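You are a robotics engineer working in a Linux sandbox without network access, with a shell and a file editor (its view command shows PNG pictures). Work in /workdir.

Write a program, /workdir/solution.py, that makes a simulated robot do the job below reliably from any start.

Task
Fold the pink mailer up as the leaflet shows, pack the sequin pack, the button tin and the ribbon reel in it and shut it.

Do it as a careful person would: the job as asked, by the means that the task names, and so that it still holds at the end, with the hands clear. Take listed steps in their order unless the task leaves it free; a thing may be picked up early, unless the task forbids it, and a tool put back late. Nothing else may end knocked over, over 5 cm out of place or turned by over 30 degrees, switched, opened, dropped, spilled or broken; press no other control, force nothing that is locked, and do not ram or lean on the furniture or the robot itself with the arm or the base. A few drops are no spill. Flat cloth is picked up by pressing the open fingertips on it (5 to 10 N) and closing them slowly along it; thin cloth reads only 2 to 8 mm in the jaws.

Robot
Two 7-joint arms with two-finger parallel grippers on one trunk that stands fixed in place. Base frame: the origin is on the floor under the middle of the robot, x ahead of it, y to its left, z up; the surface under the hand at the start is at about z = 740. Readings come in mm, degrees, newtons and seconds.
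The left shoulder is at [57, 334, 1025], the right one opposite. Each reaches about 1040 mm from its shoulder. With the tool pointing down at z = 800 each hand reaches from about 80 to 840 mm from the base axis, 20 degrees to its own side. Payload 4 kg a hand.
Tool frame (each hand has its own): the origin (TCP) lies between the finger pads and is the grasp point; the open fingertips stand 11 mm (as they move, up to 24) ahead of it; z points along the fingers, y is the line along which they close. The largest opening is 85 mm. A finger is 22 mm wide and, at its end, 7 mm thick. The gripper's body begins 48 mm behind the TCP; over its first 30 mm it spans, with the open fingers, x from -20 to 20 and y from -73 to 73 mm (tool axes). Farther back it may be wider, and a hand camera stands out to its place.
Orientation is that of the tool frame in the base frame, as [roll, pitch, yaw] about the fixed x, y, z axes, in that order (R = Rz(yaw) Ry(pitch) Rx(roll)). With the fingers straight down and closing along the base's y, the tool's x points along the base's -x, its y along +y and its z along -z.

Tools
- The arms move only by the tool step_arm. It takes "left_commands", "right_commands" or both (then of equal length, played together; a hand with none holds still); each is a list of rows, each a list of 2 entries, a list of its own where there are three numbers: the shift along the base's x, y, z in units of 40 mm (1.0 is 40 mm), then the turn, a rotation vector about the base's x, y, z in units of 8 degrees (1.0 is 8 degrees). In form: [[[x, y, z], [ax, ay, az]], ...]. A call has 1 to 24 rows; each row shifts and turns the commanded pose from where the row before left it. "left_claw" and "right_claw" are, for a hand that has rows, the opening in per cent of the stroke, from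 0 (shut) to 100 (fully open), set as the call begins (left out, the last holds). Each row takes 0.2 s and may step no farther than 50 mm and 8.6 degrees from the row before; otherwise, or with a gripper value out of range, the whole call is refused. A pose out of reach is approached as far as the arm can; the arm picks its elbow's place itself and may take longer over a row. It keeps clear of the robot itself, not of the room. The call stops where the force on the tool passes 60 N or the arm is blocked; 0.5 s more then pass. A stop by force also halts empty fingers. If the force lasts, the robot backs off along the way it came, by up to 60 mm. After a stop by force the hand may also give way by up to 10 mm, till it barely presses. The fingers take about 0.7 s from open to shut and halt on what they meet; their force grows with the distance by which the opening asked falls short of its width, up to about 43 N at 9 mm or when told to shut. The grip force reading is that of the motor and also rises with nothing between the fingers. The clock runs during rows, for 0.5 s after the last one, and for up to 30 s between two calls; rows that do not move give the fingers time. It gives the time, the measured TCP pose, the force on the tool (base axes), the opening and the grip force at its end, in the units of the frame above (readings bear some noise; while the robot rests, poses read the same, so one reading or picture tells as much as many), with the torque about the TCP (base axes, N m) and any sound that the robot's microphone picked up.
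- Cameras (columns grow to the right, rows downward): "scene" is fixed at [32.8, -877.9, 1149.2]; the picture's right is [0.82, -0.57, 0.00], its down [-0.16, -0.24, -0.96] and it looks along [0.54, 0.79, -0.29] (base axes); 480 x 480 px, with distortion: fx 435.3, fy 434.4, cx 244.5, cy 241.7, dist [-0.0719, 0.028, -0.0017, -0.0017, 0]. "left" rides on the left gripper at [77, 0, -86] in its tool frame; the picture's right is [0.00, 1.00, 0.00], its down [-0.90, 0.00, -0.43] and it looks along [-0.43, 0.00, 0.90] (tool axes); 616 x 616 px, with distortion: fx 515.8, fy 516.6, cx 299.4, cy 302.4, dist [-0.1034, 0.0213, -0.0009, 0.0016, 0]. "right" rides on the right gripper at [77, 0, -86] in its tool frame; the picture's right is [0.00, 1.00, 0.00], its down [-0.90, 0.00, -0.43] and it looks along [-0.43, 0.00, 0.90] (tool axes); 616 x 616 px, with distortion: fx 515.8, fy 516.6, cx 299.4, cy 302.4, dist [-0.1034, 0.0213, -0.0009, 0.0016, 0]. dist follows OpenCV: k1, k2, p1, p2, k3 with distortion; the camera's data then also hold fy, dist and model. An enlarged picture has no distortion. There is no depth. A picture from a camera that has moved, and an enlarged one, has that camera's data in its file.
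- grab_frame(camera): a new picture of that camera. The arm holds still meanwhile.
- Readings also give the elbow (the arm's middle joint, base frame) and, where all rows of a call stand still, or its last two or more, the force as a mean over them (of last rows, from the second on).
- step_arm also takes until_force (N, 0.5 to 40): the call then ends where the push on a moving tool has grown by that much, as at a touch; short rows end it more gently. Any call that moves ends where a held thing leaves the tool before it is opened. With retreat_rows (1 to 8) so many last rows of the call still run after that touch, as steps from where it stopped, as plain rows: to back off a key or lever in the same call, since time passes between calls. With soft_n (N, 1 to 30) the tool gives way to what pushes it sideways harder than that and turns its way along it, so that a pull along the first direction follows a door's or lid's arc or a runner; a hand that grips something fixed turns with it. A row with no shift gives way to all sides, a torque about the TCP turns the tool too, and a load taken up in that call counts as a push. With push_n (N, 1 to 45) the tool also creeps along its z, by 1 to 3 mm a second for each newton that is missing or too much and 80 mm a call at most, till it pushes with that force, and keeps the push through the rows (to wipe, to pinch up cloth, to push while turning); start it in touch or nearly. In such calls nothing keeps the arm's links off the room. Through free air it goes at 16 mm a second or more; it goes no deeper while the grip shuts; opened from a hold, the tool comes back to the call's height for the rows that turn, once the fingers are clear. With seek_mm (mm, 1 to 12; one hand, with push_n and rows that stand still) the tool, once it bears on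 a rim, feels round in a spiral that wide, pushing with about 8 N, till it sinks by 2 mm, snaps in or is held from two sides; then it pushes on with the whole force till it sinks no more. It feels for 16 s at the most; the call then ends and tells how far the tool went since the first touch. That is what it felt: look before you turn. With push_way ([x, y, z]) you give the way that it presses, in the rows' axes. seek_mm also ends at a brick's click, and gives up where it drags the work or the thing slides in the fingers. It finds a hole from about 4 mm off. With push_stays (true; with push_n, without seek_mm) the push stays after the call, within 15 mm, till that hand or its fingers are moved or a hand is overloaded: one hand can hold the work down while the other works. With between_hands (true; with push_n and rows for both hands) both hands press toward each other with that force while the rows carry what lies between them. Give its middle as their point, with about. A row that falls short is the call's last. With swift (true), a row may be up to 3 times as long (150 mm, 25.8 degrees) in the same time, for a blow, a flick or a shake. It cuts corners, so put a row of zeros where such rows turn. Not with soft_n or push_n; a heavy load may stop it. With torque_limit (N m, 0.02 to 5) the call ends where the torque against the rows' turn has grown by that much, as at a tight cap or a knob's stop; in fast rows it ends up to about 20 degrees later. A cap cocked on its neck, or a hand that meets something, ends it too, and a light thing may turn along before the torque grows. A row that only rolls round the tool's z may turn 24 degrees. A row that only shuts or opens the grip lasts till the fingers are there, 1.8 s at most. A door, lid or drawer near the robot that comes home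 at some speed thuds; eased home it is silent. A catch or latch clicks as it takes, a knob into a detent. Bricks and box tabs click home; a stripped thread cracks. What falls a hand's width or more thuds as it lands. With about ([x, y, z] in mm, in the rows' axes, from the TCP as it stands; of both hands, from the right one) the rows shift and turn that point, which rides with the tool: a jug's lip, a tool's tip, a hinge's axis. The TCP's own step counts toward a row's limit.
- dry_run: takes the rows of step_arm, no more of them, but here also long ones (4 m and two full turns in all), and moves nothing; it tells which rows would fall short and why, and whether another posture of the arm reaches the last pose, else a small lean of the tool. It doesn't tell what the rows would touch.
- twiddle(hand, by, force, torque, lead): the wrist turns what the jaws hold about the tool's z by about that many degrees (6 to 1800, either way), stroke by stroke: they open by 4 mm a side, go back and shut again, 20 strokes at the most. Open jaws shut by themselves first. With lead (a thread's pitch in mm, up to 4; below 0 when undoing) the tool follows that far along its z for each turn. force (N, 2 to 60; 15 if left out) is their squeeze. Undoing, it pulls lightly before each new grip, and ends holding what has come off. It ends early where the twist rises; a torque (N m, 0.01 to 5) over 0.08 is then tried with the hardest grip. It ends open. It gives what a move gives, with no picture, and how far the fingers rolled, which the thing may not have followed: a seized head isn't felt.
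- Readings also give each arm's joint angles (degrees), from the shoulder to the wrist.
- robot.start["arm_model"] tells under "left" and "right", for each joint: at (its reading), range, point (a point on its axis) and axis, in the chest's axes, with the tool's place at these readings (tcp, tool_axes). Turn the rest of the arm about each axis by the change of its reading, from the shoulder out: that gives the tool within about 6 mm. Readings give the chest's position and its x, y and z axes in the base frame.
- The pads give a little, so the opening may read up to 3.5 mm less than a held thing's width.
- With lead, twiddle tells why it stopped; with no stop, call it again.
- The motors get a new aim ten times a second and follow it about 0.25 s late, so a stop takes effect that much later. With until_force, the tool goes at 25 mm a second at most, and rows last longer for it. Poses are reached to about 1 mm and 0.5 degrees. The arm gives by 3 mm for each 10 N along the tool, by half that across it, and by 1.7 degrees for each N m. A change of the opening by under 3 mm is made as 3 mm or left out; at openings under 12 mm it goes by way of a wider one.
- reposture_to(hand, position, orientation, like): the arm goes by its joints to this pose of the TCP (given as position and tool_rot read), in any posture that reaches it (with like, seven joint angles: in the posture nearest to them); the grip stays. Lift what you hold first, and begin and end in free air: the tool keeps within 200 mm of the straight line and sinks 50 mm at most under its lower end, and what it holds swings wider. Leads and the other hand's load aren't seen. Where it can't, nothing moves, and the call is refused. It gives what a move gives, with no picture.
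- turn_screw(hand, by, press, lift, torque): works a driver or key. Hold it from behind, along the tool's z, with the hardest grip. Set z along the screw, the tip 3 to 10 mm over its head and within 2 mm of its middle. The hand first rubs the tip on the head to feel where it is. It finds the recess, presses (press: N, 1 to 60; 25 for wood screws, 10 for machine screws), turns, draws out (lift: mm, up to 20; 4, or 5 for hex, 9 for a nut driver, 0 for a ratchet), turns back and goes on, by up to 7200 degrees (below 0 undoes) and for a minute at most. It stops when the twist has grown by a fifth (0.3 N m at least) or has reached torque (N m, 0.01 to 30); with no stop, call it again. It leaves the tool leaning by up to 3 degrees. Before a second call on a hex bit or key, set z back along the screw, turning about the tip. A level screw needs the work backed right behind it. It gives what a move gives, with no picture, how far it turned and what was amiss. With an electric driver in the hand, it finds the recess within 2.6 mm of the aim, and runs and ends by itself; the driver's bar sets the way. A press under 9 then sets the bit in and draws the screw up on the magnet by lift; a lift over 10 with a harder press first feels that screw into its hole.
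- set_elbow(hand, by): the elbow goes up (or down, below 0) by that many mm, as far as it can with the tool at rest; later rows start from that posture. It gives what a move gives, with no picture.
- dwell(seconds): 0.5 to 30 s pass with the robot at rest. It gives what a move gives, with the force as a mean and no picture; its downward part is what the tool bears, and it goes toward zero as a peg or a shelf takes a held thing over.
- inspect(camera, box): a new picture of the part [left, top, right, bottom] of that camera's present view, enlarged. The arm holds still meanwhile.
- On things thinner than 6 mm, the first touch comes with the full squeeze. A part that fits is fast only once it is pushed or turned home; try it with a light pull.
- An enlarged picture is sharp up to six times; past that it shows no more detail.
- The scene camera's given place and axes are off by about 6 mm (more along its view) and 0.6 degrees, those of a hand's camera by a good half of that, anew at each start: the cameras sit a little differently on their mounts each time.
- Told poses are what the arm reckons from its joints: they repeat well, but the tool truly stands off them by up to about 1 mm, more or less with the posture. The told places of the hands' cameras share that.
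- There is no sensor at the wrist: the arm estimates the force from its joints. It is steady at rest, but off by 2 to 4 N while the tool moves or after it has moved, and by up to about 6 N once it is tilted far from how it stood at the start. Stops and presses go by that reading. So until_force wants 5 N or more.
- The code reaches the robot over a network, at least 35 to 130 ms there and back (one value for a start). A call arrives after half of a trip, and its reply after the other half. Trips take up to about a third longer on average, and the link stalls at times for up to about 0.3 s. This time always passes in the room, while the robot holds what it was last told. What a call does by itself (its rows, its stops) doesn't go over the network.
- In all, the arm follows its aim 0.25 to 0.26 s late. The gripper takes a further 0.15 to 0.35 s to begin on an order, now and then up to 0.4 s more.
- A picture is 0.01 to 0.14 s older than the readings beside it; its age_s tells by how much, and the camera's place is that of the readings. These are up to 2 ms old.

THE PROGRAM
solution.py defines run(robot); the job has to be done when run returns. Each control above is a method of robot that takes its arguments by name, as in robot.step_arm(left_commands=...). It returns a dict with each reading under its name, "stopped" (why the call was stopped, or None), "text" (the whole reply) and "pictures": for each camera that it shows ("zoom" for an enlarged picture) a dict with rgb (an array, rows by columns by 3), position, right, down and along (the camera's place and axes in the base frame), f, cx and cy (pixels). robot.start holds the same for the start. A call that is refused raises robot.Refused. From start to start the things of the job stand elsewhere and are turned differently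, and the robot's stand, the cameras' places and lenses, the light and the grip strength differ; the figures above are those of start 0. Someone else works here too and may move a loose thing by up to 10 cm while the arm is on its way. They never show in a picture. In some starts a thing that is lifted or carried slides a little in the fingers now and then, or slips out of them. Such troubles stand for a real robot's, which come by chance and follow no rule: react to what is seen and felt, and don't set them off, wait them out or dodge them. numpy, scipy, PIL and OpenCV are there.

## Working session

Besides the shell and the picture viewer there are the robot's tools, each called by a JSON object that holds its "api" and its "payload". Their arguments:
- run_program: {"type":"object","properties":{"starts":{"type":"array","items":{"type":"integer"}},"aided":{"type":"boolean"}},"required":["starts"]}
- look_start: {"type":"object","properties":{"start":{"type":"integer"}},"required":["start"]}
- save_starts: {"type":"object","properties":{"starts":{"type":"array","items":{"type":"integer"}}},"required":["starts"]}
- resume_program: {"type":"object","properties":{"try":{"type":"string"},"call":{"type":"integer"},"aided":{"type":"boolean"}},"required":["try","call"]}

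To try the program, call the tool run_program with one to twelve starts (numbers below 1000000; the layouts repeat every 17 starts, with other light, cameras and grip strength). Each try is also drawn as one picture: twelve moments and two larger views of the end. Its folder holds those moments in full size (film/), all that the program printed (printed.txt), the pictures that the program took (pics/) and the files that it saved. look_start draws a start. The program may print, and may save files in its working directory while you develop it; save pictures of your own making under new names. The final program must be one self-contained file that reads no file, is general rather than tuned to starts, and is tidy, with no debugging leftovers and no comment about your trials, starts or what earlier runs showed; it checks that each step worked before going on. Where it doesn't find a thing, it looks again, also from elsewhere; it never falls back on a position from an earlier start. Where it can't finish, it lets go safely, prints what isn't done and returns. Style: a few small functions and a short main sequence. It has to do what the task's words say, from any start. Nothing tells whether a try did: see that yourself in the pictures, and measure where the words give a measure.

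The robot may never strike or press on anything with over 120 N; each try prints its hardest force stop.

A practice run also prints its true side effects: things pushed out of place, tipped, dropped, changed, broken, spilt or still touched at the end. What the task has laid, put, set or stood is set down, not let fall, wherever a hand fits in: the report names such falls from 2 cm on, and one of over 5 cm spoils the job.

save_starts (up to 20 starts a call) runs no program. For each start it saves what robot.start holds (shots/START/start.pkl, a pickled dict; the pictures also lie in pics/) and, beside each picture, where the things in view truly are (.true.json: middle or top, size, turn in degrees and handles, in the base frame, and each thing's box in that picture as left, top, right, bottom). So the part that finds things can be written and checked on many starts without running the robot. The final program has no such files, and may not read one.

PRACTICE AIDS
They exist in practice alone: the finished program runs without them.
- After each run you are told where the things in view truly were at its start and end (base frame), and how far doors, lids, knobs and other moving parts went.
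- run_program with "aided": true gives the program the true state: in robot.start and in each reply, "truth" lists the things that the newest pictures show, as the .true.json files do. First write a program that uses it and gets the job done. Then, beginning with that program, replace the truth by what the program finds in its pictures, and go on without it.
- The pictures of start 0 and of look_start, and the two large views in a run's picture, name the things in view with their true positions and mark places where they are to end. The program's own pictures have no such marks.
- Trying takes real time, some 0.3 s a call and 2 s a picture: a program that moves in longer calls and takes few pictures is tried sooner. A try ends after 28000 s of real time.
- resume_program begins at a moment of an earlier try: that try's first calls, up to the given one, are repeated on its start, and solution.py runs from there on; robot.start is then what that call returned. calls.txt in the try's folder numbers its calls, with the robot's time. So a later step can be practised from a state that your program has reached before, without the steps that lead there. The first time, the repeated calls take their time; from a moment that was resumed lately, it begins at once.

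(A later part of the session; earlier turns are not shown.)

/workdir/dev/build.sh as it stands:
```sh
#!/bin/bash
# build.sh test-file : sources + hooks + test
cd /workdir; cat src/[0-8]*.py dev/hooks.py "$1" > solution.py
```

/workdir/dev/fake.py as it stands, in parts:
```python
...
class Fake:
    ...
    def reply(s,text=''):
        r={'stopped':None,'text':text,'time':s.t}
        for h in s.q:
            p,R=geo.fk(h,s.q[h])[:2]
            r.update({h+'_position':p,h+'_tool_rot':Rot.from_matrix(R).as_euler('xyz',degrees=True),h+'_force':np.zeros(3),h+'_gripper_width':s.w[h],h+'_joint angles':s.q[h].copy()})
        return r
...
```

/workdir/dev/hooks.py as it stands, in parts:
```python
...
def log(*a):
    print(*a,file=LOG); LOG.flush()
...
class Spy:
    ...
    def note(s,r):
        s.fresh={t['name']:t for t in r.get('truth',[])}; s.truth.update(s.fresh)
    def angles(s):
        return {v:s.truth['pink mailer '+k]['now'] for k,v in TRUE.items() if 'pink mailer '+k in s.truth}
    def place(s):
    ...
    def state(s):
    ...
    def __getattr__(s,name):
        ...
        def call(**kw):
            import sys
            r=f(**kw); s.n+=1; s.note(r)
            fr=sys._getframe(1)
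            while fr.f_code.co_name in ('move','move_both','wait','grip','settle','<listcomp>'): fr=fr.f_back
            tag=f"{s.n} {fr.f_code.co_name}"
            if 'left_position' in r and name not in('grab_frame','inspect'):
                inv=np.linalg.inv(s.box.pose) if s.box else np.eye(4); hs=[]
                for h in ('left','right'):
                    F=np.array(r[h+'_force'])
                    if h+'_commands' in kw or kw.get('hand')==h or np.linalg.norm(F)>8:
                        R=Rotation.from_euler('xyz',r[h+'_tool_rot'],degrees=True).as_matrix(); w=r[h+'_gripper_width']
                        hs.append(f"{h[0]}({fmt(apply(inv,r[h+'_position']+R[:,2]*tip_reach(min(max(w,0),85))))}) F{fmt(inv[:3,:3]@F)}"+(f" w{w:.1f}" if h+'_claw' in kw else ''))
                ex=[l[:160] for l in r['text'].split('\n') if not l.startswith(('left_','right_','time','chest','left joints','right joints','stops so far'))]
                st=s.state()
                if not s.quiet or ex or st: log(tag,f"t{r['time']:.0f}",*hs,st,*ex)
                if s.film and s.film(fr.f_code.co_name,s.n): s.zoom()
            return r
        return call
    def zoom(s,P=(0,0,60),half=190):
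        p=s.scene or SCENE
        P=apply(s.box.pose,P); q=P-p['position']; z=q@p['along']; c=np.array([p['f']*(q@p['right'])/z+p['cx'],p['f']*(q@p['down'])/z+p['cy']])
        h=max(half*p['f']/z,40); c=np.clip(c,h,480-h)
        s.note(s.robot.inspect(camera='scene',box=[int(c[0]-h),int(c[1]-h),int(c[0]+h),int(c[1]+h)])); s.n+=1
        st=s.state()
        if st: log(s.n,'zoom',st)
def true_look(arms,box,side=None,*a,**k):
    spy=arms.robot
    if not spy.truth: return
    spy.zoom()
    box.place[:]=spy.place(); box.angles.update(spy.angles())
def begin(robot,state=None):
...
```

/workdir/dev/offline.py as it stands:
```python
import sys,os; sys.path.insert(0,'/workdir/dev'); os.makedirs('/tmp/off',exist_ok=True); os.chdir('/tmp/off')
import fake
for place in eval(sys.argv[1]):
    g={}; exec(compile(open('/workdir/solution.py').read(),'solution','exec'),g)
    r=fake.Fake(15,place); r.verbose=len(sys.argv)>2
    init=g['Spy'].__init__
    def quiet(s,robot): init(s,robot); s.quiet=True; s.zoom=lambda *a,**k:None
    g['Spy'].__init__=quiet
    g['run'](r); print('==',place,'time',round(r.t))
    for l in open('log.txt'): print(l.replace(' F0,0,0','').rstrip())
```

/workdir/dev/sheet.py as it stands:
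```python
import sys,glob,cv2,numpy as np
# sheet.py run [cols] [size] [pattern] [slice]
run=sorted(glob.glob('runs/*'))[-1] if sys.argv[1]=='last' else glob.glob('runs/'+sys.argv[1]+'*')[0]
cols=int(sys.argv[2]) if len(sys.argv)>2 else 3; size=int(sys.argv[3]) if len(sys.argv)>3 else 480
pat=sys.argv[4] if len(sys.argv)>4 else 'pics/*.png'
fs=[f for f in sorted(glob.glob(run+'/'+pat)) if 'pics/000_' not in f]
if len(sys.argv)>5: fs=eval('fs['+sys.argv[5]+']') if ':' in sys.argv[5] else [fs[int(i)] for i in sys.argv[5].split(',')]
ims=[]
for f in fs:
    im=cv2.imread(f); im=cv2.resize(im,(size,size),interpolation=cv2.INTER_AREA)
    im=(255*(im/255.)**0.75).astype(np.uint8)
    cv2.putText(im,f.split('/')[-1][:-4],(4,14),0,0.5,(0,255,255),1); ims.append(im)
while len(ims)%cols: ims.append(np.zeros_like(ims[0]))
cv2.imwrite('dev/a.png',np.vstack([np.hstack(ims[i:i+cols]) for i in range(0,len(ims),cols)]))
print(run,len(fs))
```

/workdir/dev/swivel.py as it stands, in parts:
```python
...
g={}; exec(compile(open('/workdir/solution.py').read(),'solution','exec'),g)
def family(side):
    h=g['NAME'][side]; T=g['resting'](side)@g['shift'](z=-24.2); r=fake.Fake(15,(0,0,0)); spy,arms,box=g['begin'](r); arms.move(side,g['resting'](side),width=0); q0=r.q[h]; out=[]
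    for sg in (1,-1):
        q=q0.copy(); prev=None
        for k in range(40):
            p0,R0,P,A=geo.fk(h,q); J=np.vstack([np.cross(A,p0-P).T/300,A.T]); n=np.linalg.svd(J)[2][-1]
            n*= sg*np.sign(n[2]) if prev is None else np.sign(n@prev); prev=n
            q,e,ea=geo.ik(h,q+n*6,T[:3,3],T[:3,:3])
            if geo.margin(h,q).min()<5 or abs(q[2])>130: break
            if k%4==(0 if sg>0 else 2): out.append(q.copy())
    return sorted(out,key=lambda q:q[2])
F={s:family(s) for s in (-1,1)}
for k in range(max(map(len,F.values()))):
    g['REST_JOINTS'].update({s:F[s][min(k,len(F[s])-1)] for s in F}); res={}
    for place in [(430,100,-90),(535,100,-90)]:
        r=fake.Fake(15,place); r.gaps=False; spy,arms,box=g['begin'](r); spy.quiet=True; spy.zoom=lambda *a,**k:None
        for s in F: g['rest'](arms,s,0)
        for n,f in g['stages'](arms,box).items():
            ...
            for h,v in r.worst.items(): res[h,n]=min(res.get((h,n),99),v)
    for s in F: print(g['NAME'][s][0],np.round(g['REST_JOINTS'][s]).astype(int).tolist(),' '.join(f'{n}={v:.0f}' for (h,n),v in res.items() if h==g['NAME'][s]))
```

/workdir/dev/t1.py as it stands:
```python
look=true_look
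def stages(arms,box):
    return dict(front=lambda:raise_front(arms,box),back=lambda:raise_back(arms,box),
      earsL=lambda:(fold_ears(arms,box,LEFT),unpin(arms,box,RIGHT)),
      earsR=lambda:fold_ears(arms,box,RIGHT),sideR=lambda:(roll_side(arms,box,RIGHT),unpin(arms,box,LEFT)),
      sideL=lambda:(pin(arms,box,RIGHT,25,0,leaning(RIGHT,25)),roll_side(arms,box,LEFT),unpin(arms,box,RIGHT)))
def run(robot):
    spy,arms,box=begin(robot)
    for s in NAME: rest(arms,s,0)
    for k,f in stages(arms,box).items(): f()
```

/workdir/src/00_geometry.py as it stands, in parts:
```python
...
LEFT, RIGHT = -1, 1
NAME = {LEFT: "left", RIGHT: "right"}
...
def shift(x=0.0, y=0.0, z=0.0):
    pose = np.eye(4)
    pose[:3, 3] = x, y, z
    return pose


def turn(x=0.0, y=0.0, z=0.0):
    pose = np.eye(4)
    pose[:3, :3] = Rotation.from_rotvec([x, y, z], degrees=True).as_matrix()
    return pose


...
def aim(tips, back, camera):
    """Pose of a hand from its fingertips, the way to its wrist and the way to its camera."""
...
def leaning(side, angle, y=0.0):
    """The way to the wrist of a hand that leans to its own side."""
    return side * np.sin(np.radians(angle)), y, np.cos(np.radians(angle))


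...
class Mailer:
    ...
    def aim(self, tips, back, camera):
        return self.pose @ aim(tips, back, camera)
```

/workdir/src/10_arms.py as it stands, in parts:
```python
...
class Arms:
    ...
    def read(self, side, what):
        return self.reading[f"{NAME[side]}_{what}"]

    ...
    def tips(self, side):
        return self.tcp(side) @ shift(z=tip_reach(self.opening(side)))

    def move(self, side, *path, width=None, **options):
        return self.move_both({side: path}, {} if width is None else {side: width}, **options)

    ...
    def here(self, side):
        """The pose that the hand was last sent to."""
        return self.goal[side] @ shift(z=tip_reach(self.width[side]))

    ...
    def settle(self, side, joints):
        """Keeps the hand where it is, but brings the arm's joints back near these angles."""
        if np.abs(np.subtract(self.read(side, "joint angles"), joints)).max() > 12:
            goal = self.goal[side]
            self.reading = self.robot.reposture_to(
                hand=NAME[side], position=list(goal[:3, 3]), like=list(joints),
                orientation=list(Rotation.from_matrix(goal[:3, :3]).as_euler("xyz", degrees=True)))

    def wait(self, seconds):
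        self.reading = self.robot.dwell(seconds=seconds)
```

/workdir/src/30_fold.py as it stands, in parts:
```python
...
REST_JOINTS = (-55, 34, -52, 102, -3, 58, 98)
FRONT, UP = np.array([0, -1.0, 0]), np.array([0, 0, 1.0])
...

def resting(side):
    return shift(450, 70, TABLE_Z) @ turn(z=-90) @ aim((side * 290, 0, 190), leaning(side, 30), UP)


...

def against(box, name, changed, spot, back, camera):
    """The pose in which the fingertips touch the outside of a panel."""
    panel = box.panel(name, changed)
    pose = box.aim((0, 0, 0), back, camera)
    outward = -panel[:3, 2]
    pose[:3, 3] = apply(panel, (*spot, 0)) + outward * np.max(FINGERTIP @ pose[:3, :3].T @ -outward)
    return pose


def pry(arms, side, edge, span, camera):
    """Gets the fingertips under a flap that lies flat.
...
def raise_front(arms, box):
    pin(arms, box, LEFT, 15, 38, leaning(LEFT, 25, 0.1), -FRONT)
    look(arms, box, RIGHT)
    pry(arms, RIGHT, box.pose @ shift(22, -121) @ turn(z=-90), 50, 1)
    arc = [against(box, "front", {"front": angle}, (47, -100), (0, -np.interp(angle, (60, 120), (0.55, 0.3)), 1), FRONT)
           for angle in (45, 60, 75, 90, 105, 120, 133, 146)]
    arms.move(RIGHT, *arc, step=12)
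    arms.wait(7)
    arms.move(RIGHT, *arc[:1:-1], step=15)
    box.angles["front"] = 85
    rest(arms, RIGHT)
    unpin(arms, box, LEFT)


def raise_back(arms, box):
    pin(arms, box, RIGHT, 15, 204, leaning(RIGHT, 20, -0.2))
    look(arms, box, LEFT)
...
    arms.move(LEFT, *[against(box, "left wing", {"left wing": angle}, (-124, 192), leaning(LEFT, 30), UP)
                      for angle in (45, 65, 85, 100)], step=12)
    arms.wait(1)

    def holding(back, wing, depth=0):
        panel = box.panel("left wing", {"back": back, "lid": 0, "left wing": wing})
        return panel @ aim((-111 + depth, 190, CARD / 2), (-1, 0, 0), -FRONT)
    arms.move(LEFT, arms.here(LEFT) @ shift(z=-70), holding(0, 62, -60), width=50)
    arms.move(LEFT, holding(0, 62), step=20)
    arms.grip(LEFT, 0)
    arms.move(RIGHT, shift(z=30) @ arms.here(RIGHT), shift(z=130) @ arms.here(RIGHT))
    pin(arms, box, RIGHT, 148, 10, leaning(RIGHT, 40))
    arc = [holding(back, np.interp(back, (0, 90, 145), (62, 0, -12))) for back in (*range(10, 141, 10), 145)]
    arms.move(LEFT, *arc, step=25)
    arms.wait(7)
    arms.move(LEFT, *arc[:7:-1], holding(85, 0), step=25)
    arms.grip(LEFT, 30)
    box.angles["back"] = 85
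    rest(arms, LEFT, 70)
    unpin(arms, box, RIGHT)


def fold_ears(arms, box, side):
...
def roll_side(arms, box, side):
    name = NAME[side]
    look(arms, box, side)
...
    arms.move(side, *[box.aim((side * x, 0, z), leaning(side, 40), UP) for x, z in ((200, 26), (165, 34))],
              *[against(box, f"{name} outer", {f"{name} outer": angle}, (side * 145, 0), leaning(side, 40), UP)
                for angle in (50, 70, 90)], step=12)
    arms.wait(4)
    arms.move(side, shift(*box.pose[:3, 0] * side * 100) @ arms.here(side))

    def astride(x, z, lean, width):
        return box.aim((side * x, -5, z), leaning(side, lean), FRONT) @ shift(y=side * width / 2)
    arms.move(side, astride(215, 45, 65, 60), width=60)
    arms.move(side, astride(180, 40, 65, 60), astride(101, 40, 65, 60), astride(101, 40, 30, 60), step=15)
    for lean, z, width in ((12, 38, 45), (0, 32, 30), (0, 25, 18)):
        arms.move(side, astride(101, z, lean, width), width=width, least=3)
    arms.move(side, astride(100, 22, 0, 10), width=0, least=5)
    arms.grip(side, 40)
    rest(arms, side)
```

```bash
cd /workdir; cat $(ls -d runs/* | tail -1)/log.txt; python3 dev/sheet.py last 4 400
```

```text
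1 rest t3 l(-357,-106,190) F1,0,-1 M530,-3,741,-94,0
2 rest t5 l(-357,-105,190) F0,1,-0 
3 rest t8 r(223,-64,190) F1,0,1 
4 pin t11 l(15,38,21) F0,0,-0 w0.0 
5 pin t13 l(15,39,4) F-5,-5,19 M530,-4,741,-94,0
7 pry t17 l(15,39,4) F-5,-5,19 r(47,-147,21) F-1,2,1 w47.3 
8 pry t18 l(15,39,4) F-5,-5,19 r(47,-138,1) F-1,2,0 
9 pry t19 l(15,42,4) F-3,-1,16 r(47,-130,1) F-2,-6,2 M534,-4,741,-94,0
10 pry t20 l(15,43,4) F-2,0,16 r(47,-128,11) F-0,-5,-1 M535,-5,743,-94,1 F=6 B=1
11 pry t21 l(15,43,4) F-2,1,15 r(47,-128,5) F0,-6,-2 M536,-5,742,-94,1
12 pry t22 l(15,44,4) F-2,1,16 r(49,-127,5) F0,-6,-0 
13 pry t24 l(15,44,5) F-2,2,16 r(49,-123,8) F2,-8,1 M536,-5,744,-93,2 F=7 B=2
14 pry t27 l(15,48,5) F1,8,14 r(46,-114,21) F-1,-13,-2 M541,-7,744,-91,3 F=17
15 raise_front t30 l(14,45,4) F-1,3,14 r(47,-27,31) F-1,-3,4 M551,-8,741,-89,0 F=121 B=0
16 raise_front t37 l(14,45,4) F-1,3,14 
17 raise_front t39 l(14,45,4) F-2,3,14 r(48,-80,38) F-0,0,-2 F=71
18 rest t43 l(14,45,4) F-2,3,14 r(223,-63,190) F-0,1,0 
19 rest t47 l(14,45,4) F-1,3,14 r(222,-65,190) F0,0,1 
20 unpin t48 l(14,37,21) F1,1,-1 M549,-8,742,-89,0
21 rest t52 l(-356,-106,191) F0,1,1 
STAGE front 21
22 pin t56 r(15,204,21) F0,-1,1 w0.0 
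23 pin t57 r(15,205,5) F2,-4,15 M550,-8,742,-89,0
25 pry t61 l(-167,193,22) F0,-0,-0 w22.1 r(28,184,5) F2,-4,15 
26 pry t62 l(-159,193,1) F-1,-0,0 r(28,184,5) F2,-5,16 
27 pry t63 l(-153,194,1) F-8,0,-0 r(29,184,5) F2,-4,16 M550,-7,742,-89,0
28 pry t64 l(-151,194,11) F-7,-0,-2 r(29,184,5) F2,-4,15 Lw=11
29 pry t65 l(-150,196,6) F-6,3,-0 r(29,185,5) F2,-3,16 M551,-6,742,-90,0
30 pry t66 l(-151,194,7) F-7,2,-1 r(29,185,5) F2,-3,16 
31 pry t68 l(-144,193,9) F-7,-0,2 r(30,185,5) F3,-3,16 Lw=20
32 pry t70 l(-128,192,22) F-3,-1,-1 r(30,185,5) F2,-3,16 Lw=46
33 raise_back t72 l(-92,192,40) F-1,1,1 r(30,185,5) F2,-3,16 Lw=97
35 raise_back t74 r(30,185,5) F2,-3,16 
37 raise_back t77 l(-127,190,76) F-0,1,0 w50.1 r(30,185,5) F2,-3,16 Lw=52
39 raise_back t79 l(-99,189,24) F0,-1,-2 r(30,185,5) F2,-3,16 
41 raise_back t81 l(-97,189,22) F2,2,-3 w3.1 r(29,185,5) F1,-2,15 Lw=62
43 raise_back t83 r(28,182,122) F1,0,-1 M553,-6,742,-89,0
45 pin t85 r(148,9,21) F1,-1,2 w0.0 M552,-6,742,-89,0
46 pin t86 r(148,10,4) F5,-6,25 
47 raise_back t92 l(-113,-4,117) F-1,5,1 r(146,10,4) F1,-4,22 M548,-4,742,-88,0 Lw=-7 Rt=1 Rbe=1
49 raise_back t93 l(-113,-44,84) F-1,4,5 r(146,11,4) F1,-4,22 M548,-4,741,-88,0 Lw=-12 Lbe=-2 Rbe=-3
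51 raise_back t101 r(146,11,4) F1,-4,23 Lbe=-7 Rbe=-7
53 raise_back t104 l(-113,69,134) F-2,-0,3 r(146,11,4) F1,-4,23 M548,-4,744,-88,1 lid=2 Lw=-2 Lbe=-1 Ro=1 Rbe=-1
55 raise_back t106 l(-112,70,133) F0,0,-0 w30.0 r(146,11,4) F1,-4,23 M548,-4,742,-88,0 Lw=3 Ro=-0
57 rest t110 l(-370,-95,190) F-1,1,0 r(146,11,4) F1,-4,22 B=80
58 rest t112 l(-369,-94,190) F1,0,-1 r(146,11,4) F1,-4,22 
59 unpin t113 r(147,10,22) F1,-1,1 M548,-5,742,-88,0 lid=1
60 rest t117 r(210,-103,190) F2,2,-0 
STAGE back 60
runs/013_start15 14
```

View /workdir/dev/a.png

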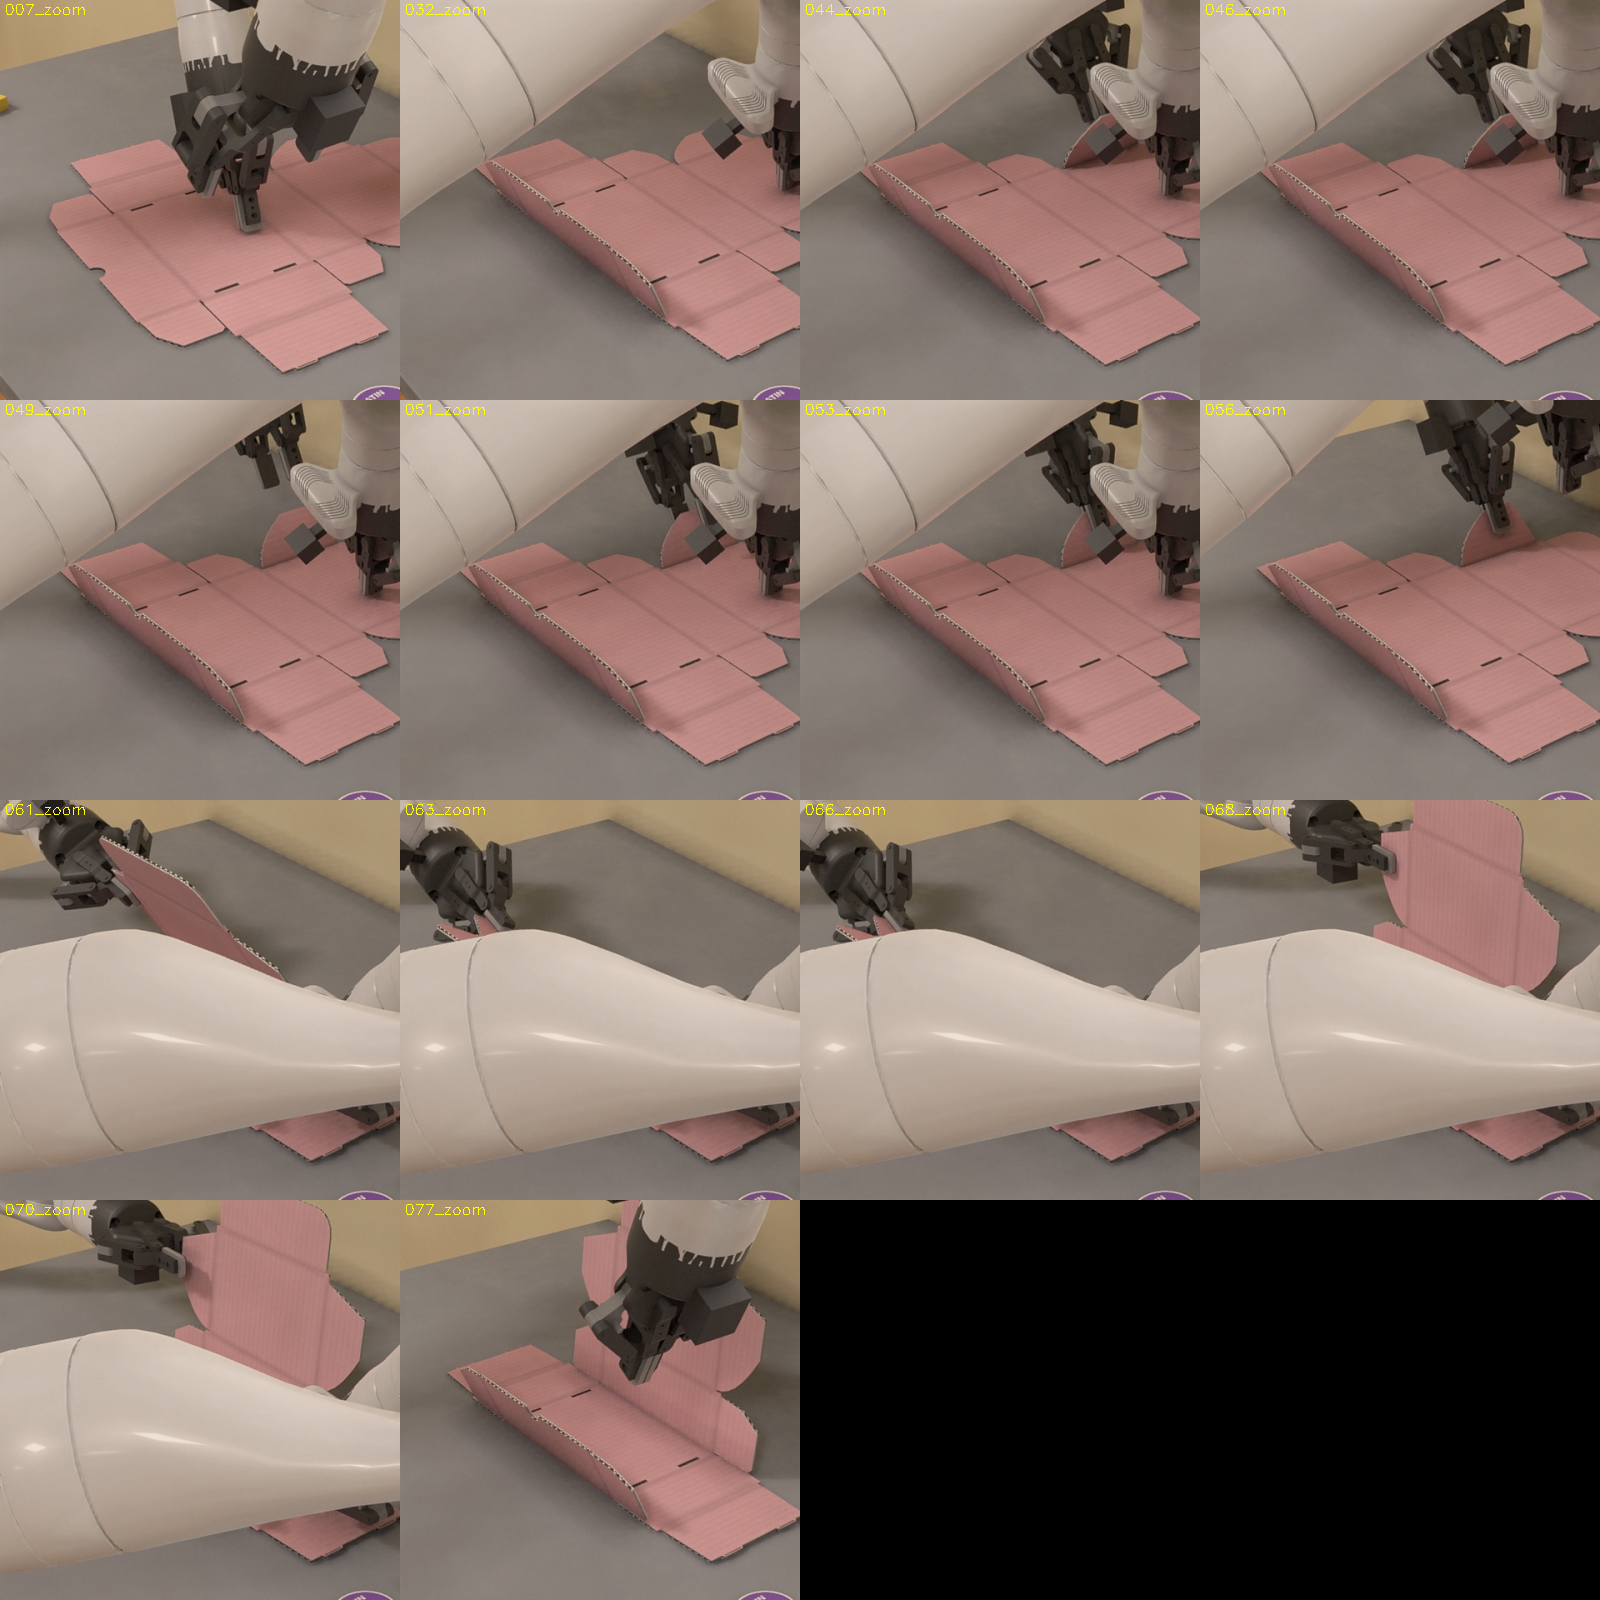

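```bash
cd /workdir && python3 - <<'E'
p='src/30_fold.py'; s=open(p).read()
a=s.index('def resting'); b=s.index('def against')
s=s[:a]+'''def resting(box, side):
    """Where a hand waits: at its own side, with its camera on the mailer."""
    return box.aim((side * 225, -20, 200), leaning(side, 50), UP)


def rest(arms, box, side, clear=120):
    """Draws the hand back along its fingers, takes it to its own side and puts the elbow back in place."""
    arms.move(side, arms.here(side) @ shift(z=-clear), resting(box, side))
    arms.move(side, resting(box, side), width=85)
    arms.settle(side, REST_JOINTS)


def pin(arms, box, side, x, y, back, camera=FRONT):
    """Presses the card on the table with the shut fingertips."""
    def at(z):
        return box.aim((x, y, z), back, camera)
    arms.move(side, at(20) @ shift(z=-130), at(20), width=0)
    arms.move(side, at(-15), step=9)


def unpin(arms, box, side):
    arms.move(side, shift(z=35) @ arms.here(side), step=18)
    rest(arms, box, side)


'''+s[b:]
a=s.index('def pry'); b=s.index('def raise_back')
s=s[:a]+'''def pry(arms, box, side, spot, heading, way, camera):
    """Gets the fingertips under a flap that lies flat, and lifts its edge. The other hand pins the card.

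    The flap's edge faces toward `heading` at `spot`. One finger bears on the edge and lifts it by
    friction; the hand then rolls, so that the other finger, on the side `way`, gets below the edge.
    """
    span = 23
    hand = aim((11, way * span / 2, 0), UP, np.array([camera, 0, 0]))
    pinned = arms.tips(-side)[:2, 3]

    def at(inward, up, yaw=-4, roll=-2, lean=0):
        edge = box.pose @ shift(*spot) @ turn(z=heading) @ shift(-inward, -way * span / 2, up)
        return edge @ turn(z=way * yaw) @ turn(y=lean) @ turn(x=-way * roll) @ hand
    arms.move(side, at(-14, 110), at(-14, 20), width=span - 3.3)
    arms.move(side, at(-6, -1), step=10)
    arms.move(side, at(8, -1), step=5)
    arms.move(side, at(9, 11), step=6)
    arms.move(side, at(9, 11, -4, 21), at(7.5, 11, 4, 21), at(7.5, 17, 4, 21, 30), least=2)
    box.place[:2] += arms.tips(-side)[:2, 3] - pinned
    arms.move(side, at(9, 25, 4, 21, 30), at(14, 33, 4, 10, 30), at(26, 38, 0, 0, 30), step=6)


def raise_front(arms, box):
    pin(arms, box, LEFT, 22, 36, leaning(LEFT, 25, 0.1), -FRONT)
    look(arms, box, RIGHT)
    pry(arms, box, RIGHT, (32, -121), -90, 1, 1)
    arc = [against(box, "front", {"front": angle}, (np.interp(angle, (60, 120), (32, 48)), -104),
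                   (0.1, -np.interp(angle, (60, 120), (0.55, 0.3)), 1), FRONT)
           for angle in (60, 75, 90, 105, 120, 135, 151)]
    arms.move(RIGHT, *arc, step=12)
    arms.wait(6)
    arms.move(RIGHT, *arc[:0:-1], step=20)
    box.angles["front"] = 85
    rest(arms, box, RIGHT)
    unpin(arms, box, LEFT)


'''+s[b:]
s=s.replace("pry(arms, LEFT, box.pose @ shift(-141, 204.5) @ turn(z=180), 25, -1)","pry(arms, box, LEFT, (-141, 192), 180, 1, -1)").replace("RIGHT, 15, 204, leaning","RIGHT, 15, 192, leaning")
s=s.replace("for angle in (45, 65, 85, 100)]","for angle in (65, 85, 100)]")
s=s.replace("pry(arms, side, box.pose @ shift(side * 231.5, 30) @ turn(z=90 - side * 90), -side * 60, -1)","pry(arms, box, side, (side * 228.5, 0), 90 - side * 90, -side, -1)")
s=s.replace("((200, 26), (165, 34))","((170, 36),)")
s=s.replace("(*range(10, 141, 10), 145)","range(10, 151, 10)").replace("(0, 90, 145)","(0, 90, 150)").replace("arms.wait(7)","arms.wait(6)")
import re
s=re.sub(r'rest\(arms, (LEFT|RIGHT|side)',r'rest(arms, box, \1',s)
s=s.replace("astride(215, 45, 65, 60)","astride(215, 45, 60, 60)").replace("astride(180, 40, 65, 60), astride(101, 40, 65, 60)","astride(180, 40, 60, 60), astride(101, 40, 60, 60)")
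open(p,'w').write(s)
s=open('dev/hooks.py').read()
s=s.replace('''    spy.zoom()
    box.place''','''    if side: spy.grab_frame(camera=NAME[side]); spy.save()
    box.place''')
s=s.replace('''    def zoom(s''','''    def save(s):
        import pickle
        pickle.dump(dict(place=s.place(),fresh=s.fresh,angles=s.angles(),pic=s.reply['pictures'],reading={k:v for k,v in s.reply.items() if k not in('pictures','truth')}),open(f'look{s.n:03d}.pkl','wb')); log(s.n,'look',s.state())
    def zoom(s''').replace("s.n+=1; s.note(r)","s.n+=1; s.note(r); s.reply=r")
open('dev/hooks.py','w').write(s)
s=open('dev/swivel.py').read().replace("g['resting'](side)","g['resting'](g['Mailer'](480,100,-90),side)").replace("g['rest'](arms,s,0)","g['rest'](arms,box,s,0)").replace("g['REST_JOINTS'].update({s:F[s][min(k,len(F[s])-1)] for s in F})","g['REST_JOINTS']=F[-1][min(k,len(F[-1])-1)]").replace("g['REST_JOINTS'][s]","g['REST_JOINTS']")
open('dev/swivel.py','w').write(s)
E
sed -i 's/rest(arms,s,0)/rest(arms,box,s,0)/' dev/t1.py; dev/build.sh dev/t1.py; python3 dev/swivel.py | sort -s -k1,1
```

```text
l [-63, 97, -123, 97, 53, 92, 46] front=24 back=0 earsL=5 earsR=16 sideR=18 sideL=1
l [-68, 88, -110, 96, 43, 82, 56] front=32 back=1 earsL=15 earsR=26 sideR=26 sideL=3
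l [-71, 78, -97, 96, 32, 74, 68] front=32 back=0 earsL=15 earsR=26 sideR=26 sideL=1
l [-72, 69, -85, 96, 20, 69, 80] front=32 back=0 earsL=15 earsR=26 sideR=26 sideL=0
l [-70, 60, -73, 96, 7, 66, 93] front=32 back=0 earsL=15 earsR=26 sideR=26 sideL=1
l [-66, 51, -61, 97, -6, 66, 106] front=32 back=0 earsL=15 earsR=26 sideR=26 sideL=1
l [-60, 44, -46, 97, -18, 69, 118] front=32 back=5 earsL=15 earsR=16 sideR=18 sideL=0
l [-51, 39, -30, 97, -28, 73, 128] front=32 back=11 earsL=15 earsR=1 sideR=3 sideL=1
l [-41, 36, -13, 98, -36, 78, 136] front=31 back=3 earsL=8 earsR=1 sideR=2 sideL=2
l [-29, 35, 4, 98, -42, 83, 143] front=27 back=1 earsL=0 earsR=0 sideR=2 sideL=2
l [-18, 36, 22, 99, -48, 90, 150] front=20 back=0 earsL=0 earsR=0 sideR=2 sideL=2
l [-7, 40, 40, 99, -54, 98, 156] front=13 back=1 earsL=0 earsR=0 sideR=2 sideL=0
l [2, 46, 57, 99, -59, 108, 162] front=6 back=0 earsL=0 earsR=0 sideR=1 sideL=-0
l [2, 46, 57, 99, -59, 108, 162] front=6 back=0 earsL=0 earsR=0 sideR=1 sideL=-0
l [2, 46, 57, 99, -59, 108, 162] front=6 back=0 earsL=0 earsR=0 sideR=1 sideL=-0
l [2, 46, 57, 99, -59, 108, 162] front=6 back=0 earsL=0 earsR=0 sideR=1 sideL=-0
r [-63, 97, -123, 97, 53, 92, 46] front=9 back=15 earsL=25 earsR=9 sideR=2 sideL=25
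r [-68, 88, -110, 96, 43, 82, 56] front=10 back=24 earsL=25 earsR=9 sideR=2 sideL=25
r [-71, 78, -97, 96, 32, 74, 68] front=9 back=25 earsL=25 earsR=8 sideR=0 sideL=25
r [-72, 69, -85, 96, 20, 69, 80] front=9 back=25 earsL=25 earsR=8 sideR=0 sideL=25
r [-70, 60, -73, 96, 7, 66, 93] front=7 back=25 earsL=25 earsR=8 sideR=0 sideL=25
r [-66, 51, -61, 97, -6, 66, 106] front=7 back=20 earsL=25 earsR=8 sideR=1 sideL=25
r [-60, 44, -46, 97, -18, 69, 118] front=7 back=10 earsL=25 earsR=8 sideR=1 sideL=25
r [-51, 39, -30, 97, -28, 73, 128] front=7 back=1 earsL=25 earsR=2 sideR=0 sideL=25
r [-41, 36, -13, 98, -36, 78, 136] front=7 back=0 earsL=16 earsR=1 sideR=1 sideL=16
r [-29, 35, 4, 98, -42, 83, 143] front=8 back=0 earsL=1 earsR=0 sideR=1 sideL=1
r [-18, 36, 22, 99, -48, 90, 150] front=0 back=2 earsL=0 earsR=1 sideR=1 sideL=0
r [-7, 40, 40, 99, -54, 98, 156] front=0 back=0 earsL=-0 earsR=1 sideR=2 sideL=-0
r [2, 46, 57, 99, -59, 108, 162] front=0 back=0 earsL=0 earsR=1 sideR=-181 sideL=0
r [2, 46, 57, 99, -59, 108, 162] front=0 back=0 earsL=0 earsR=1 sideR=-181 sideL=0
r [2, 46, 57, 99, -59, 108, 162] front=0 back=0 earsL=0 earsR=1 sideR=-181 sideL=0
r [2, 46, 57, 99, -59, 108, 162] front=0 back=0 earsL=0 earsR=1 sideR=-181 sideL=0
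```

```bash
cd /workdir && sed -i 's/^REST_JOINTS = .*/REST_JOINTS = (-62, 46, -52, 97, -14, 68, 114)/' src/30_fold.py && cat > dev/t1.py <<'E'
look=true_look
def stages(arms,box):
    return dict(front=lambda:raise_front(arms,box),back=lambda:raise_back(arms,box),
      earsL=lambda:(fold_ears(arms,box,LEFT),look(arms,box,LEFT),unpin(arms,box,RIGHT)),
      earsR=lambda:fold_ears(arms,box,RIGHT),sideR=lambda:(roll_side(arms,box,RIGHT),look(arms,box,RIGHT),unpin(arms,box,LEFT)),
      sideL=lambda:(pin(arms,box,RIGHT,25,0,leaning(RIGHT,25)),roll_side(arms,box,LEFT),unpin(arms,box,RIGHT),look(arms,box,LEFT)))
def run(robot):
    spy,arms,box=begin(robot)
    for s in NAME: rest(arms,box,s,0)
    for k,f in stages(arms,box).items():
        f(); log('STAGE',k,spy.n)
        if k in ('front','back'): look(arms,box,RIGHT)
E
dev/build.sh dev/t1.py; python3 dev/offline.py "[(430,100,-90),(535,100,-90)]" | cut -c1-150 | grep -v "look\|STAGE"
```

```text
== (430, 100, -90) time 282
13 pry t26 r(32,-120,8)  right fast=25 right j4=7
14 pry t28 r(32,-105,32)  right j4=7
41 raise_back t88 l(-110,-52,71)  left j2=3 left low=61
43 raise_back t97 l(-111,70,132)  left j2=3 left low=61
89 pry t198 r(228,0,8)  right j4=1
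90 pry t200 r(212,0,33)  right j4=1
113 pry t245 l(-228,0,8)  left j4=1
114 pry t247 l(-212,0,33)  left j4=7 left fast=26
121 roll_side t264 l(-86,-5,32) w30.0  left j5=7
122 roll_side t265 l(-92,-5,25) w18.0  left j5=7
123 roll_side t266 l(-95,-5,22) w0.0  left j5=7
124 roll_side t268 l(-95,-5,22) w40.0  left j5=7
125 rest t271 l(-225,-20,200)  left j5=2
== (535, 100, -90) time 282
13 pry t26 r(32,-120,8)  right fast=25
```

```bash
cd /workdir && sed -i 's/90 - side \* 90, -side, -1)/90 - side * 90, side, -1)/' src/30_fold.py && dev/build.sh dev/t1.py; python3 dev/offline.py "[(430,100,-90),(535,100,-90)]" | cut -c1-150 | grep -v "look\|STAGE"
```

```text
== (430, 100, -90) time 280
13 pry t26 r(32,-120,8)  right fast=25 right j4=7
14 pry t28 r(32,-105,32)  right j4=7
41 raise_back t88 l(-110,-52,71)  left j2=3 left low=61
43 raise_back t97 l(-111,70,132)  left j2=3 left low=61
118 roll_side t258 l(-200,-5,71) w60.0  left j7=4
119 roll_side t261 l(-75,-5,55)  left j7=5
== (535, 100, -90) time 282
13 pry t26 r(32,-120,8)  right fast=25
118 roll_side t258 l(-200,-5,71) w60.0  left j7=4
119 roll_side t261 l(-75,-5,55)  left j7=5
```

{"api": "run_program", "payload": {"starts": [15,0,11], "aided": true}}

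```text
start 15: the program ran to its end; ended at 305 s after 145 calls; force stops 0; side effects: none; picture: runs/014_start15/film.png
truly, at the start (base frame, mm): pink mailer middle [530.0, -3.0, 741.0], turned -94.0 degrees; sequin pack middle [460.0, 423.0, 748.0], turned 19.0 degrees; pink mailer inside top [534.0, -4.0, 743.0], turned -94.0 degrees; button tin middle [371.0, -319.0, 748.0], turned 6.0 degrees; ribbon reel middle [487.0, -328.0, 748.0], turned 5.0 degrees; pink mailer left inner wall middle [544.0, 195.0, 741.0], turned to 0.0 degrees (shut 90.0, open 0.0); pink mailer left wall top middle [542.0, 161.0, 741.0], turned to 0.0 degrees (shut 90.0, open 0.0); pink mailer left outer wall middle [539.0, 126.0, 741.0], turned to -0.0 degrees (shut 90.0, open 0.0); pink mailer left front ear middle [450.0, 124.0, 741.0], turned to -0.0 degrees (shut 90.0, open 0.0); pink mailer left back ear middle [627.0, 111.0, 741.0], turned to 0.0 degrees (shut 90.0, open 0.0); pink mailer right inner wall middle [516.0, -202.0, 741.0], turned to 0.0 degrees (shut 90.0, open 0.0); pink mailer front wall middle [440.0, 3.0, 741.0], turned to 0.0 degrees (shut 90.0, open 0.0); pink mailer right wall top middle [518.0, -168.0, 741.0], turned to 0.0 degrees (shut 90.0, open 0.0); pink mailer right outer wall middle [521.0, -133.0, 741.0], turned to -0.0 degrees (shut 90.0, open 0.0); pink mailer left lid wing middle [717.0, 94.0, 741.0], turned to 0.0 degrees (shut 90.0, open 0.0); pink mailer right front ear middle [432.0, -118.0, 741.0], turned to -0.0 degrees (shut 90.0, open 0.0)
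truly, at the end (base frame, mm): pink mailer middle [558.0, -3.0, 741.0], turned -90.0 degrees; pink mailer inside top [562.0, -3.0, 743.0], turned -90.0 degrees; button tin middle [371.0, -319.0, 748.0], turned 6.0 degrees; ribbon reel middle [487.0, -328.0, 748.0], turned 5.0 degrees; pink mailer left lid wing middle [639.0, 108.0, 861.0], turned to 4.9 degrees (shut 90.0, open 0.0); pink mailer right lid wing middle [641.0, -113.0, 860.0], turned to 0.3 degrees (shut 90.0, open 0.0); pink mailer left inner wall middle [558.0, 157.0, 780.0], turned to 1.3 degrees (shut 90.0, open 0.0); pink mailer right inner wall middle [558.0, -162.0, 780.0], turned to 1.3 degrees (shut 90.0, open 0.0); pink mailer right front ear middle [496.0, -124.0, 772.0], turned to 3.8 degrees (shut 90.0, open 0.0); pink mailer left front ear middle [496.0, 119.0, 772.0], turned to 3.6 degrees (shut 90.0, open 0.0); pink mailer left wall top middle [558.0, 159.0, 746.0], turned to 90.9 degrees (shut 90.0, open 0.0); pink mailer right wall top middle [558.0, -164.0, 746.0], turned to 90.6 degrees (shut 90.0, open 0.0); pink mailer left back ear middle [623.0, 119.0, 771.0], turned to -0.8 degrees (shut 90.0, open 0.0); pink mailer right back ear middle [624.0, -124.0, 771.0], turned to -2.8 degrees (shut 90.0, open 0.0); pink mailer left outer wall middle [558.0, 127.0, 742.0], turned to 0.8 degrees (shut 90.0, open 0.0); pink mailer right outer wall middle [558.0, -133.0, 742.0], turned to 0.5 degrees (shut 90.0, open 0.0)
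truly, parts that move: pink mailer left inner wall turns from 90 (shut) to 0 (open) degrees: 0 at the start, 0 to 13.2 on the way, 1.3 at the end; pink mailer left wall top turns from 90 (shut) to 0 (open) degrees: 0 at the start, 0 to 157.8 on the way, 90.9 at the end; pink mailer left outer wall turns from 90 (shut) to 0 (open) degrees: -0 at the start, -0 to 2.3 on the way, 0.8 at the end; pink mailer left front ear turns from 90 (shut) to 0 (open) degrees: -0 at the start, -19 to 11.3 on the way, 3.6 at the end; pink mailer left back ear turns from 90 (shut) to 0 (open) degrees: 0 at the start, -15.7 to 0.1 on the way, -0.8 at the end; pink mailer right inner wall turns from 90 (shut) to 0 (open) degrees: 0 at the start, 0 to 13.5 on the way, 1.3 at the end; pink mailer front wall turns from 90 (shut) to 0 (open) degrees: 0 at the start, 0 to 143.3 on the way, 82.3 at the end; pink mailer right wall top turns from 90 (shut) to 0 (open) degrees: 0 at the start, 0 to 157.8 on the way, 90.6 at the end

start 0: the program ran to its end; ended at 306 s after 145 calls; force stops 0; side effects: none; picture: runs/014_start0/film.png
truly, at the start (base frame, mm): pink mailer middle [502.0, 138.0, 741.0], turned -97.0 degrees; sequin pack middle [353.0, 312.0, 748.0], turned 96.0 degrees; pink mailer inside top [506.0, 138.0, 743.0], turned -97.0 degrees; button tin middle [445.0, -260.0, 748.0], turned -128.0 degrees; ribbon reel middle [389.0, -141.0, 748.0], turned -46.0 degrees; pink mailer left wall top middle [522.0, 302.0, 741.0], turned to 0.0 degrees (shut 90.0, open 0.0); pink mailer left inner wall middle [526.0, 336.0, 741.0], turned to 0.0 degrees (shut 90.0, open 0.0); pink mailer left outer wall middle [518.0, 267.0, 741.0], turned to -0.0 degrees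 (shut 90.0, open 0.0); pink mailer left front ear middle [428.0, 269.0, 741.0], turned to -0.0 degrees (shut 90.0, open 0.0); pink mailer left back ear middle [605.0, 248.0, 741.0], turned to 0.0 degrees (shut 90.0, open 0.0); pink mailer right inner wall middle [478.0, -60.0, 741.0], turned to 0.0 degrees (shut 90.0, open 0.0); pink mailer right wall top middle [482.0, -26.0, 741.0], turned to 0.0 degrees (shut 90.0, open 0.0); pink mailer front wall middle [413.0, 149.0, 741.0], turned to 0.0 degrees (shut 90.0, open 0.0); pink mailer left lid wing middle [694.0, 226.0, 741.0], turned to 0.0 degrees (shut 90.0, open 0.0); pink mailer back wall middle [592.0, 127.0, 741.0], turned to -0.0 degrees (shut 90.0, open 0.0); pink mailer right outer wall middle [487.0, 9.0, 741.0], turned to -0.0 degrees (shut 90.0, open 0.0)
truly, at the end (base frame, mm): pink mailer middle [528.0, 145.0, 741.0], turned -93.0 degrees; sequin pack middle [353.0, 312.0, 748.0], turned 96.0 degrees; pink mailer inside top [532.0, 144.0, 743.0], turned -93.0 degrees; button tin middle [445.0, -260.0, 748.0], turned -128.0 degrees; ribbon reel middle [389.0, -141.0, 748.0], turned -46.0 degrees; pink mailer left inner wall middle [537.0, 304.0, 780.0], turned to 1.3 degrees (shut 90.0, open 0.0); pink mailer right inner wall middle [519.0, -15.0, 780.0], turned to 1.3 degrees (shut 90.0, open 0.0); pink mailer left lid wing middle [622.0, 250.0, 859.0], turned to 4.3 degrees (shut 90.0, open 0.0); pink mailer right lid wing middle [611.0, 29.0, 859.0], turned to 0.3 degrees (shut 90.0, open 0.0); pink mailer left front ear middle [471.0, 269.0, 771.0], turned to 3.1 degrees (shut 90.0, open 0.0); pink mailer right front ear middle [458.0, 27.0, 771.0], turned to 3.0 degrees (shut 90.0, open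 0.0); pink mailer left wall top middle [537.0, 306.0, 746.0], turned to 90.7 degrees (shut 90.0, open 0.0); pink mailer right wall top middle [519.0, -16.0, 746.0], turned to 91.3 degrees (shut 90.0, open 0.0); pink mailer left back ear middle [581.0, 253.0, 776.0], turned to 51.9 degrees (shut 90.0, open 0.0); pink mailer right back ear middle [590.0, 20.0, 770.0], turned to -4.0 degrees (shut 90.0, open 0.0); pink mailer left outer wall middle [535.0, 274.0, 742.0], turned to 0.9 degrees (shut 90.0, open 0.0)
truly, parts that move: pink mailer left wall top turns from 90 (shut) to 0 (open) degrees: 0 at the start, 0 to 157.2 on the way, 90.7 at the end; pink mailer left inner wall turns from 90 (shut) to 0 (open) degrees: 0 at the start, 0 to 13.4 on the way, 1.3 at the end; pink mailer left outer wall turns from 90 (shut) to 0 (open) degrees: -0 at the start, -0 to 2.8 on the way, 0.9 at the end; pink mailer left front ear turns from 90 (shut) to 0 (open) degrees: -0 at the start, -18.6 to 6 on the way, 3.1 at the end; pink mailer left back ear turns from 90 (shut) to 0 (open) degrees: 0 at the start, -16.3 to 97.9 on the way, 51.9 at the end; pink mailer right inner wall turns from 90 (shut) to 0 (open) degrees: 0 at the start, 0 to 13.8 on the way, 1.3 at the end; pink mailer right wall top turns from 90 (shut) to 0 (open) degrees: 0 at the start, 0 to 157.9 on the way, 91.3 at the end; pink mailer front wall turns from 90 (shut) to 0 (open) degrees: 0 at the start, 0 to 143.1 on the way, 77.9 at the end

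start 11: the program ran to its end; ended at 322 s after 142 calls; force stops 2, the hardest at 77 N; side effects: none; picture: runs/014_start11/film.png
truly, at the start (base frame, mm): pink mailer middle [435.0, 40.0, 741.0], turned -103.0 degrees; sequin pack middle [408.0, 338.0, 748.0], turned 160.0 degrees; pink mailer inside top [438.0, 39.0, 743.0], turned -103.0 degrees; button tin middle [372.0, -260.0, 748.0], turned -61.0 degrees; ribbon reel middle [478.0, -236.0, 748.0], turned 131.0 degrees; pink mailer left wall top middle [472.0, 201.0, 741.0], turned to 0.0 degrees (shut 90.0, open 0.0); pink mailer left inner wall middle [480.0, 234.0, 741.0], turned to 0.0 degrees (shut 90.0, open 0.0); pink mailer left outer wall middle [464.0, 167.0, 741.0], turned to -0.0 degrees (shut 90.0, open 0.0); pink mailer left back ear middle [549.0, 138.0, 741.0], turned to 0.0 degrees (shut 90.0, open 0.0); pink mailer right inner wall middle [390.0, -154.0, 741.0], turned to 0.0 degrees (shut 90.0, open 0.0); pink mailer left front ear middle [375.0, 178.0, 741.0], turned to -0.0 degrees (shut 90.0, open 0.0); pink mailer right back ear middle [494.0, -98.0, 741.0], turned to 0.0 degrees (shut 90.0, open 0.0); pink mailer right wall top middle [397.0, -120.0, 741.0], turned to 0.0 degrees (shut 90.0, open 0.0); pink mailer right lid wing middle [585.0, -108.0, 741.0], turned to 0.0 degrees (shut 90.0, open 0.0); leaflet middle [726.0, -382.0, 873.0], turned -89.0 degrees; pink mailer right outer wall middle [405.0, -86.0, 741.0], turned to -0.0 degrees (shut 90.0, open 0.0)
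truly, at the end (base frame, mm): pink mailer middle [444.0, 35.0, 741.0], turned -100.0 degrees; sequin pack middle [408.0, 338.0, 748.0], turned 160.0 degrees; pink mailer inside top [448.0, 34.0, 743.0], turned -100.0 degrees; button tin middle [372.0, -260.0, 748.0], turned -61.0 degrees; ribbon reel middle [478.0, -236.0, 748.0], turned 131.0 degrees; pink mailer left inner wall middle [465.0, 151.0, 829.0], turned to 41.3 degrees (shut 90.0, open 0.0); pink mailer right inner wall middle [416.0, -122.0, 780.0], turned to 1.2 degrees (shut 90.0, open 0.0); pink mailer left wall top middle [467.0, 165.0, 798.0], turned to 20.6 degrees (shut 90.0, open 0.0); pink mailer right lid wing middle [539.0, -94.0, 848.0], turned to 0.3 degrees (shut 90.0, open 0.0); pink mailer left lid wing middle [572.0, 123.0, 851.0], turned to 15.5 degrees (shut 90.0, open 0.0); pink mailer right wall top middle [415.0, -124.0, 746.0], turned to 90.6 degrees (shut 90.0, open 0.0); pink mailer right front ear middle [349.0, -71.0, 768.0], turned to -0.2 degrees (shut 90.0, open 0.0); pink mailer left outer wall middle [464.0, 148.0, 768.0], turned to 58.0 degrees (shut 90.0, open 0.0); pink mailer left front ear middle [410.0, 142.0, 781.0], turned to 80.3 degrees (shut 90.0, open 0.0); pink mailer right back ear middle [476.0, -71.0, 780.0], turned to 81.8 degrees (shut 90.0, open 0.0); pink mailer right outer wall middle [421.0, -93.0, 742.0], turned to 0.5 degrees (shut 90.0, open 0.0)
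truly, parts that move: pink mailer left wall top turns from 90 (shut) to 0 (open) degrees: 0 at the start, -0.1 to 44.2 on the way, 20.6 at the end; pink mailer left inner wall turns from 90 (shut) to 0 (open) degrees: 0 at the start, -0.1 to 75.1 on the way, 41.3 at the end; pink mailer left outer wall turns from 90 (shut) to 0 (open) degrees: -0 at the start, -0 to 103.4 on the way, 58 at the end; pink mailer left back ear turns from 90 (shut) to 0 (open) degrees: 0 at the start, -17.2 to 136.3 on the way, 79.2 at the end; pink mailer right inner wall turns from 90 (shut) to 0 (open) degrees: 0 at the start, 0 to 13.8 on the way, 1.2 at the end; pink mailer left front ear turns from 90 (shut) to 0 (open) degrees: -0 at the start, -0.9 to 139.7 on the way, 80.3 at the end; pink mailer right back ear turns from 90 (shut) to 0 (open) degrees: 0 at the start, -17.2 to 141.7 on the way, 81.8 at the end; pink mailer right wall top turns from 90 (shut) to 0 (open) degrees: 0 at the start, -0.1 to 158 on the way, 90.6 at the end
```

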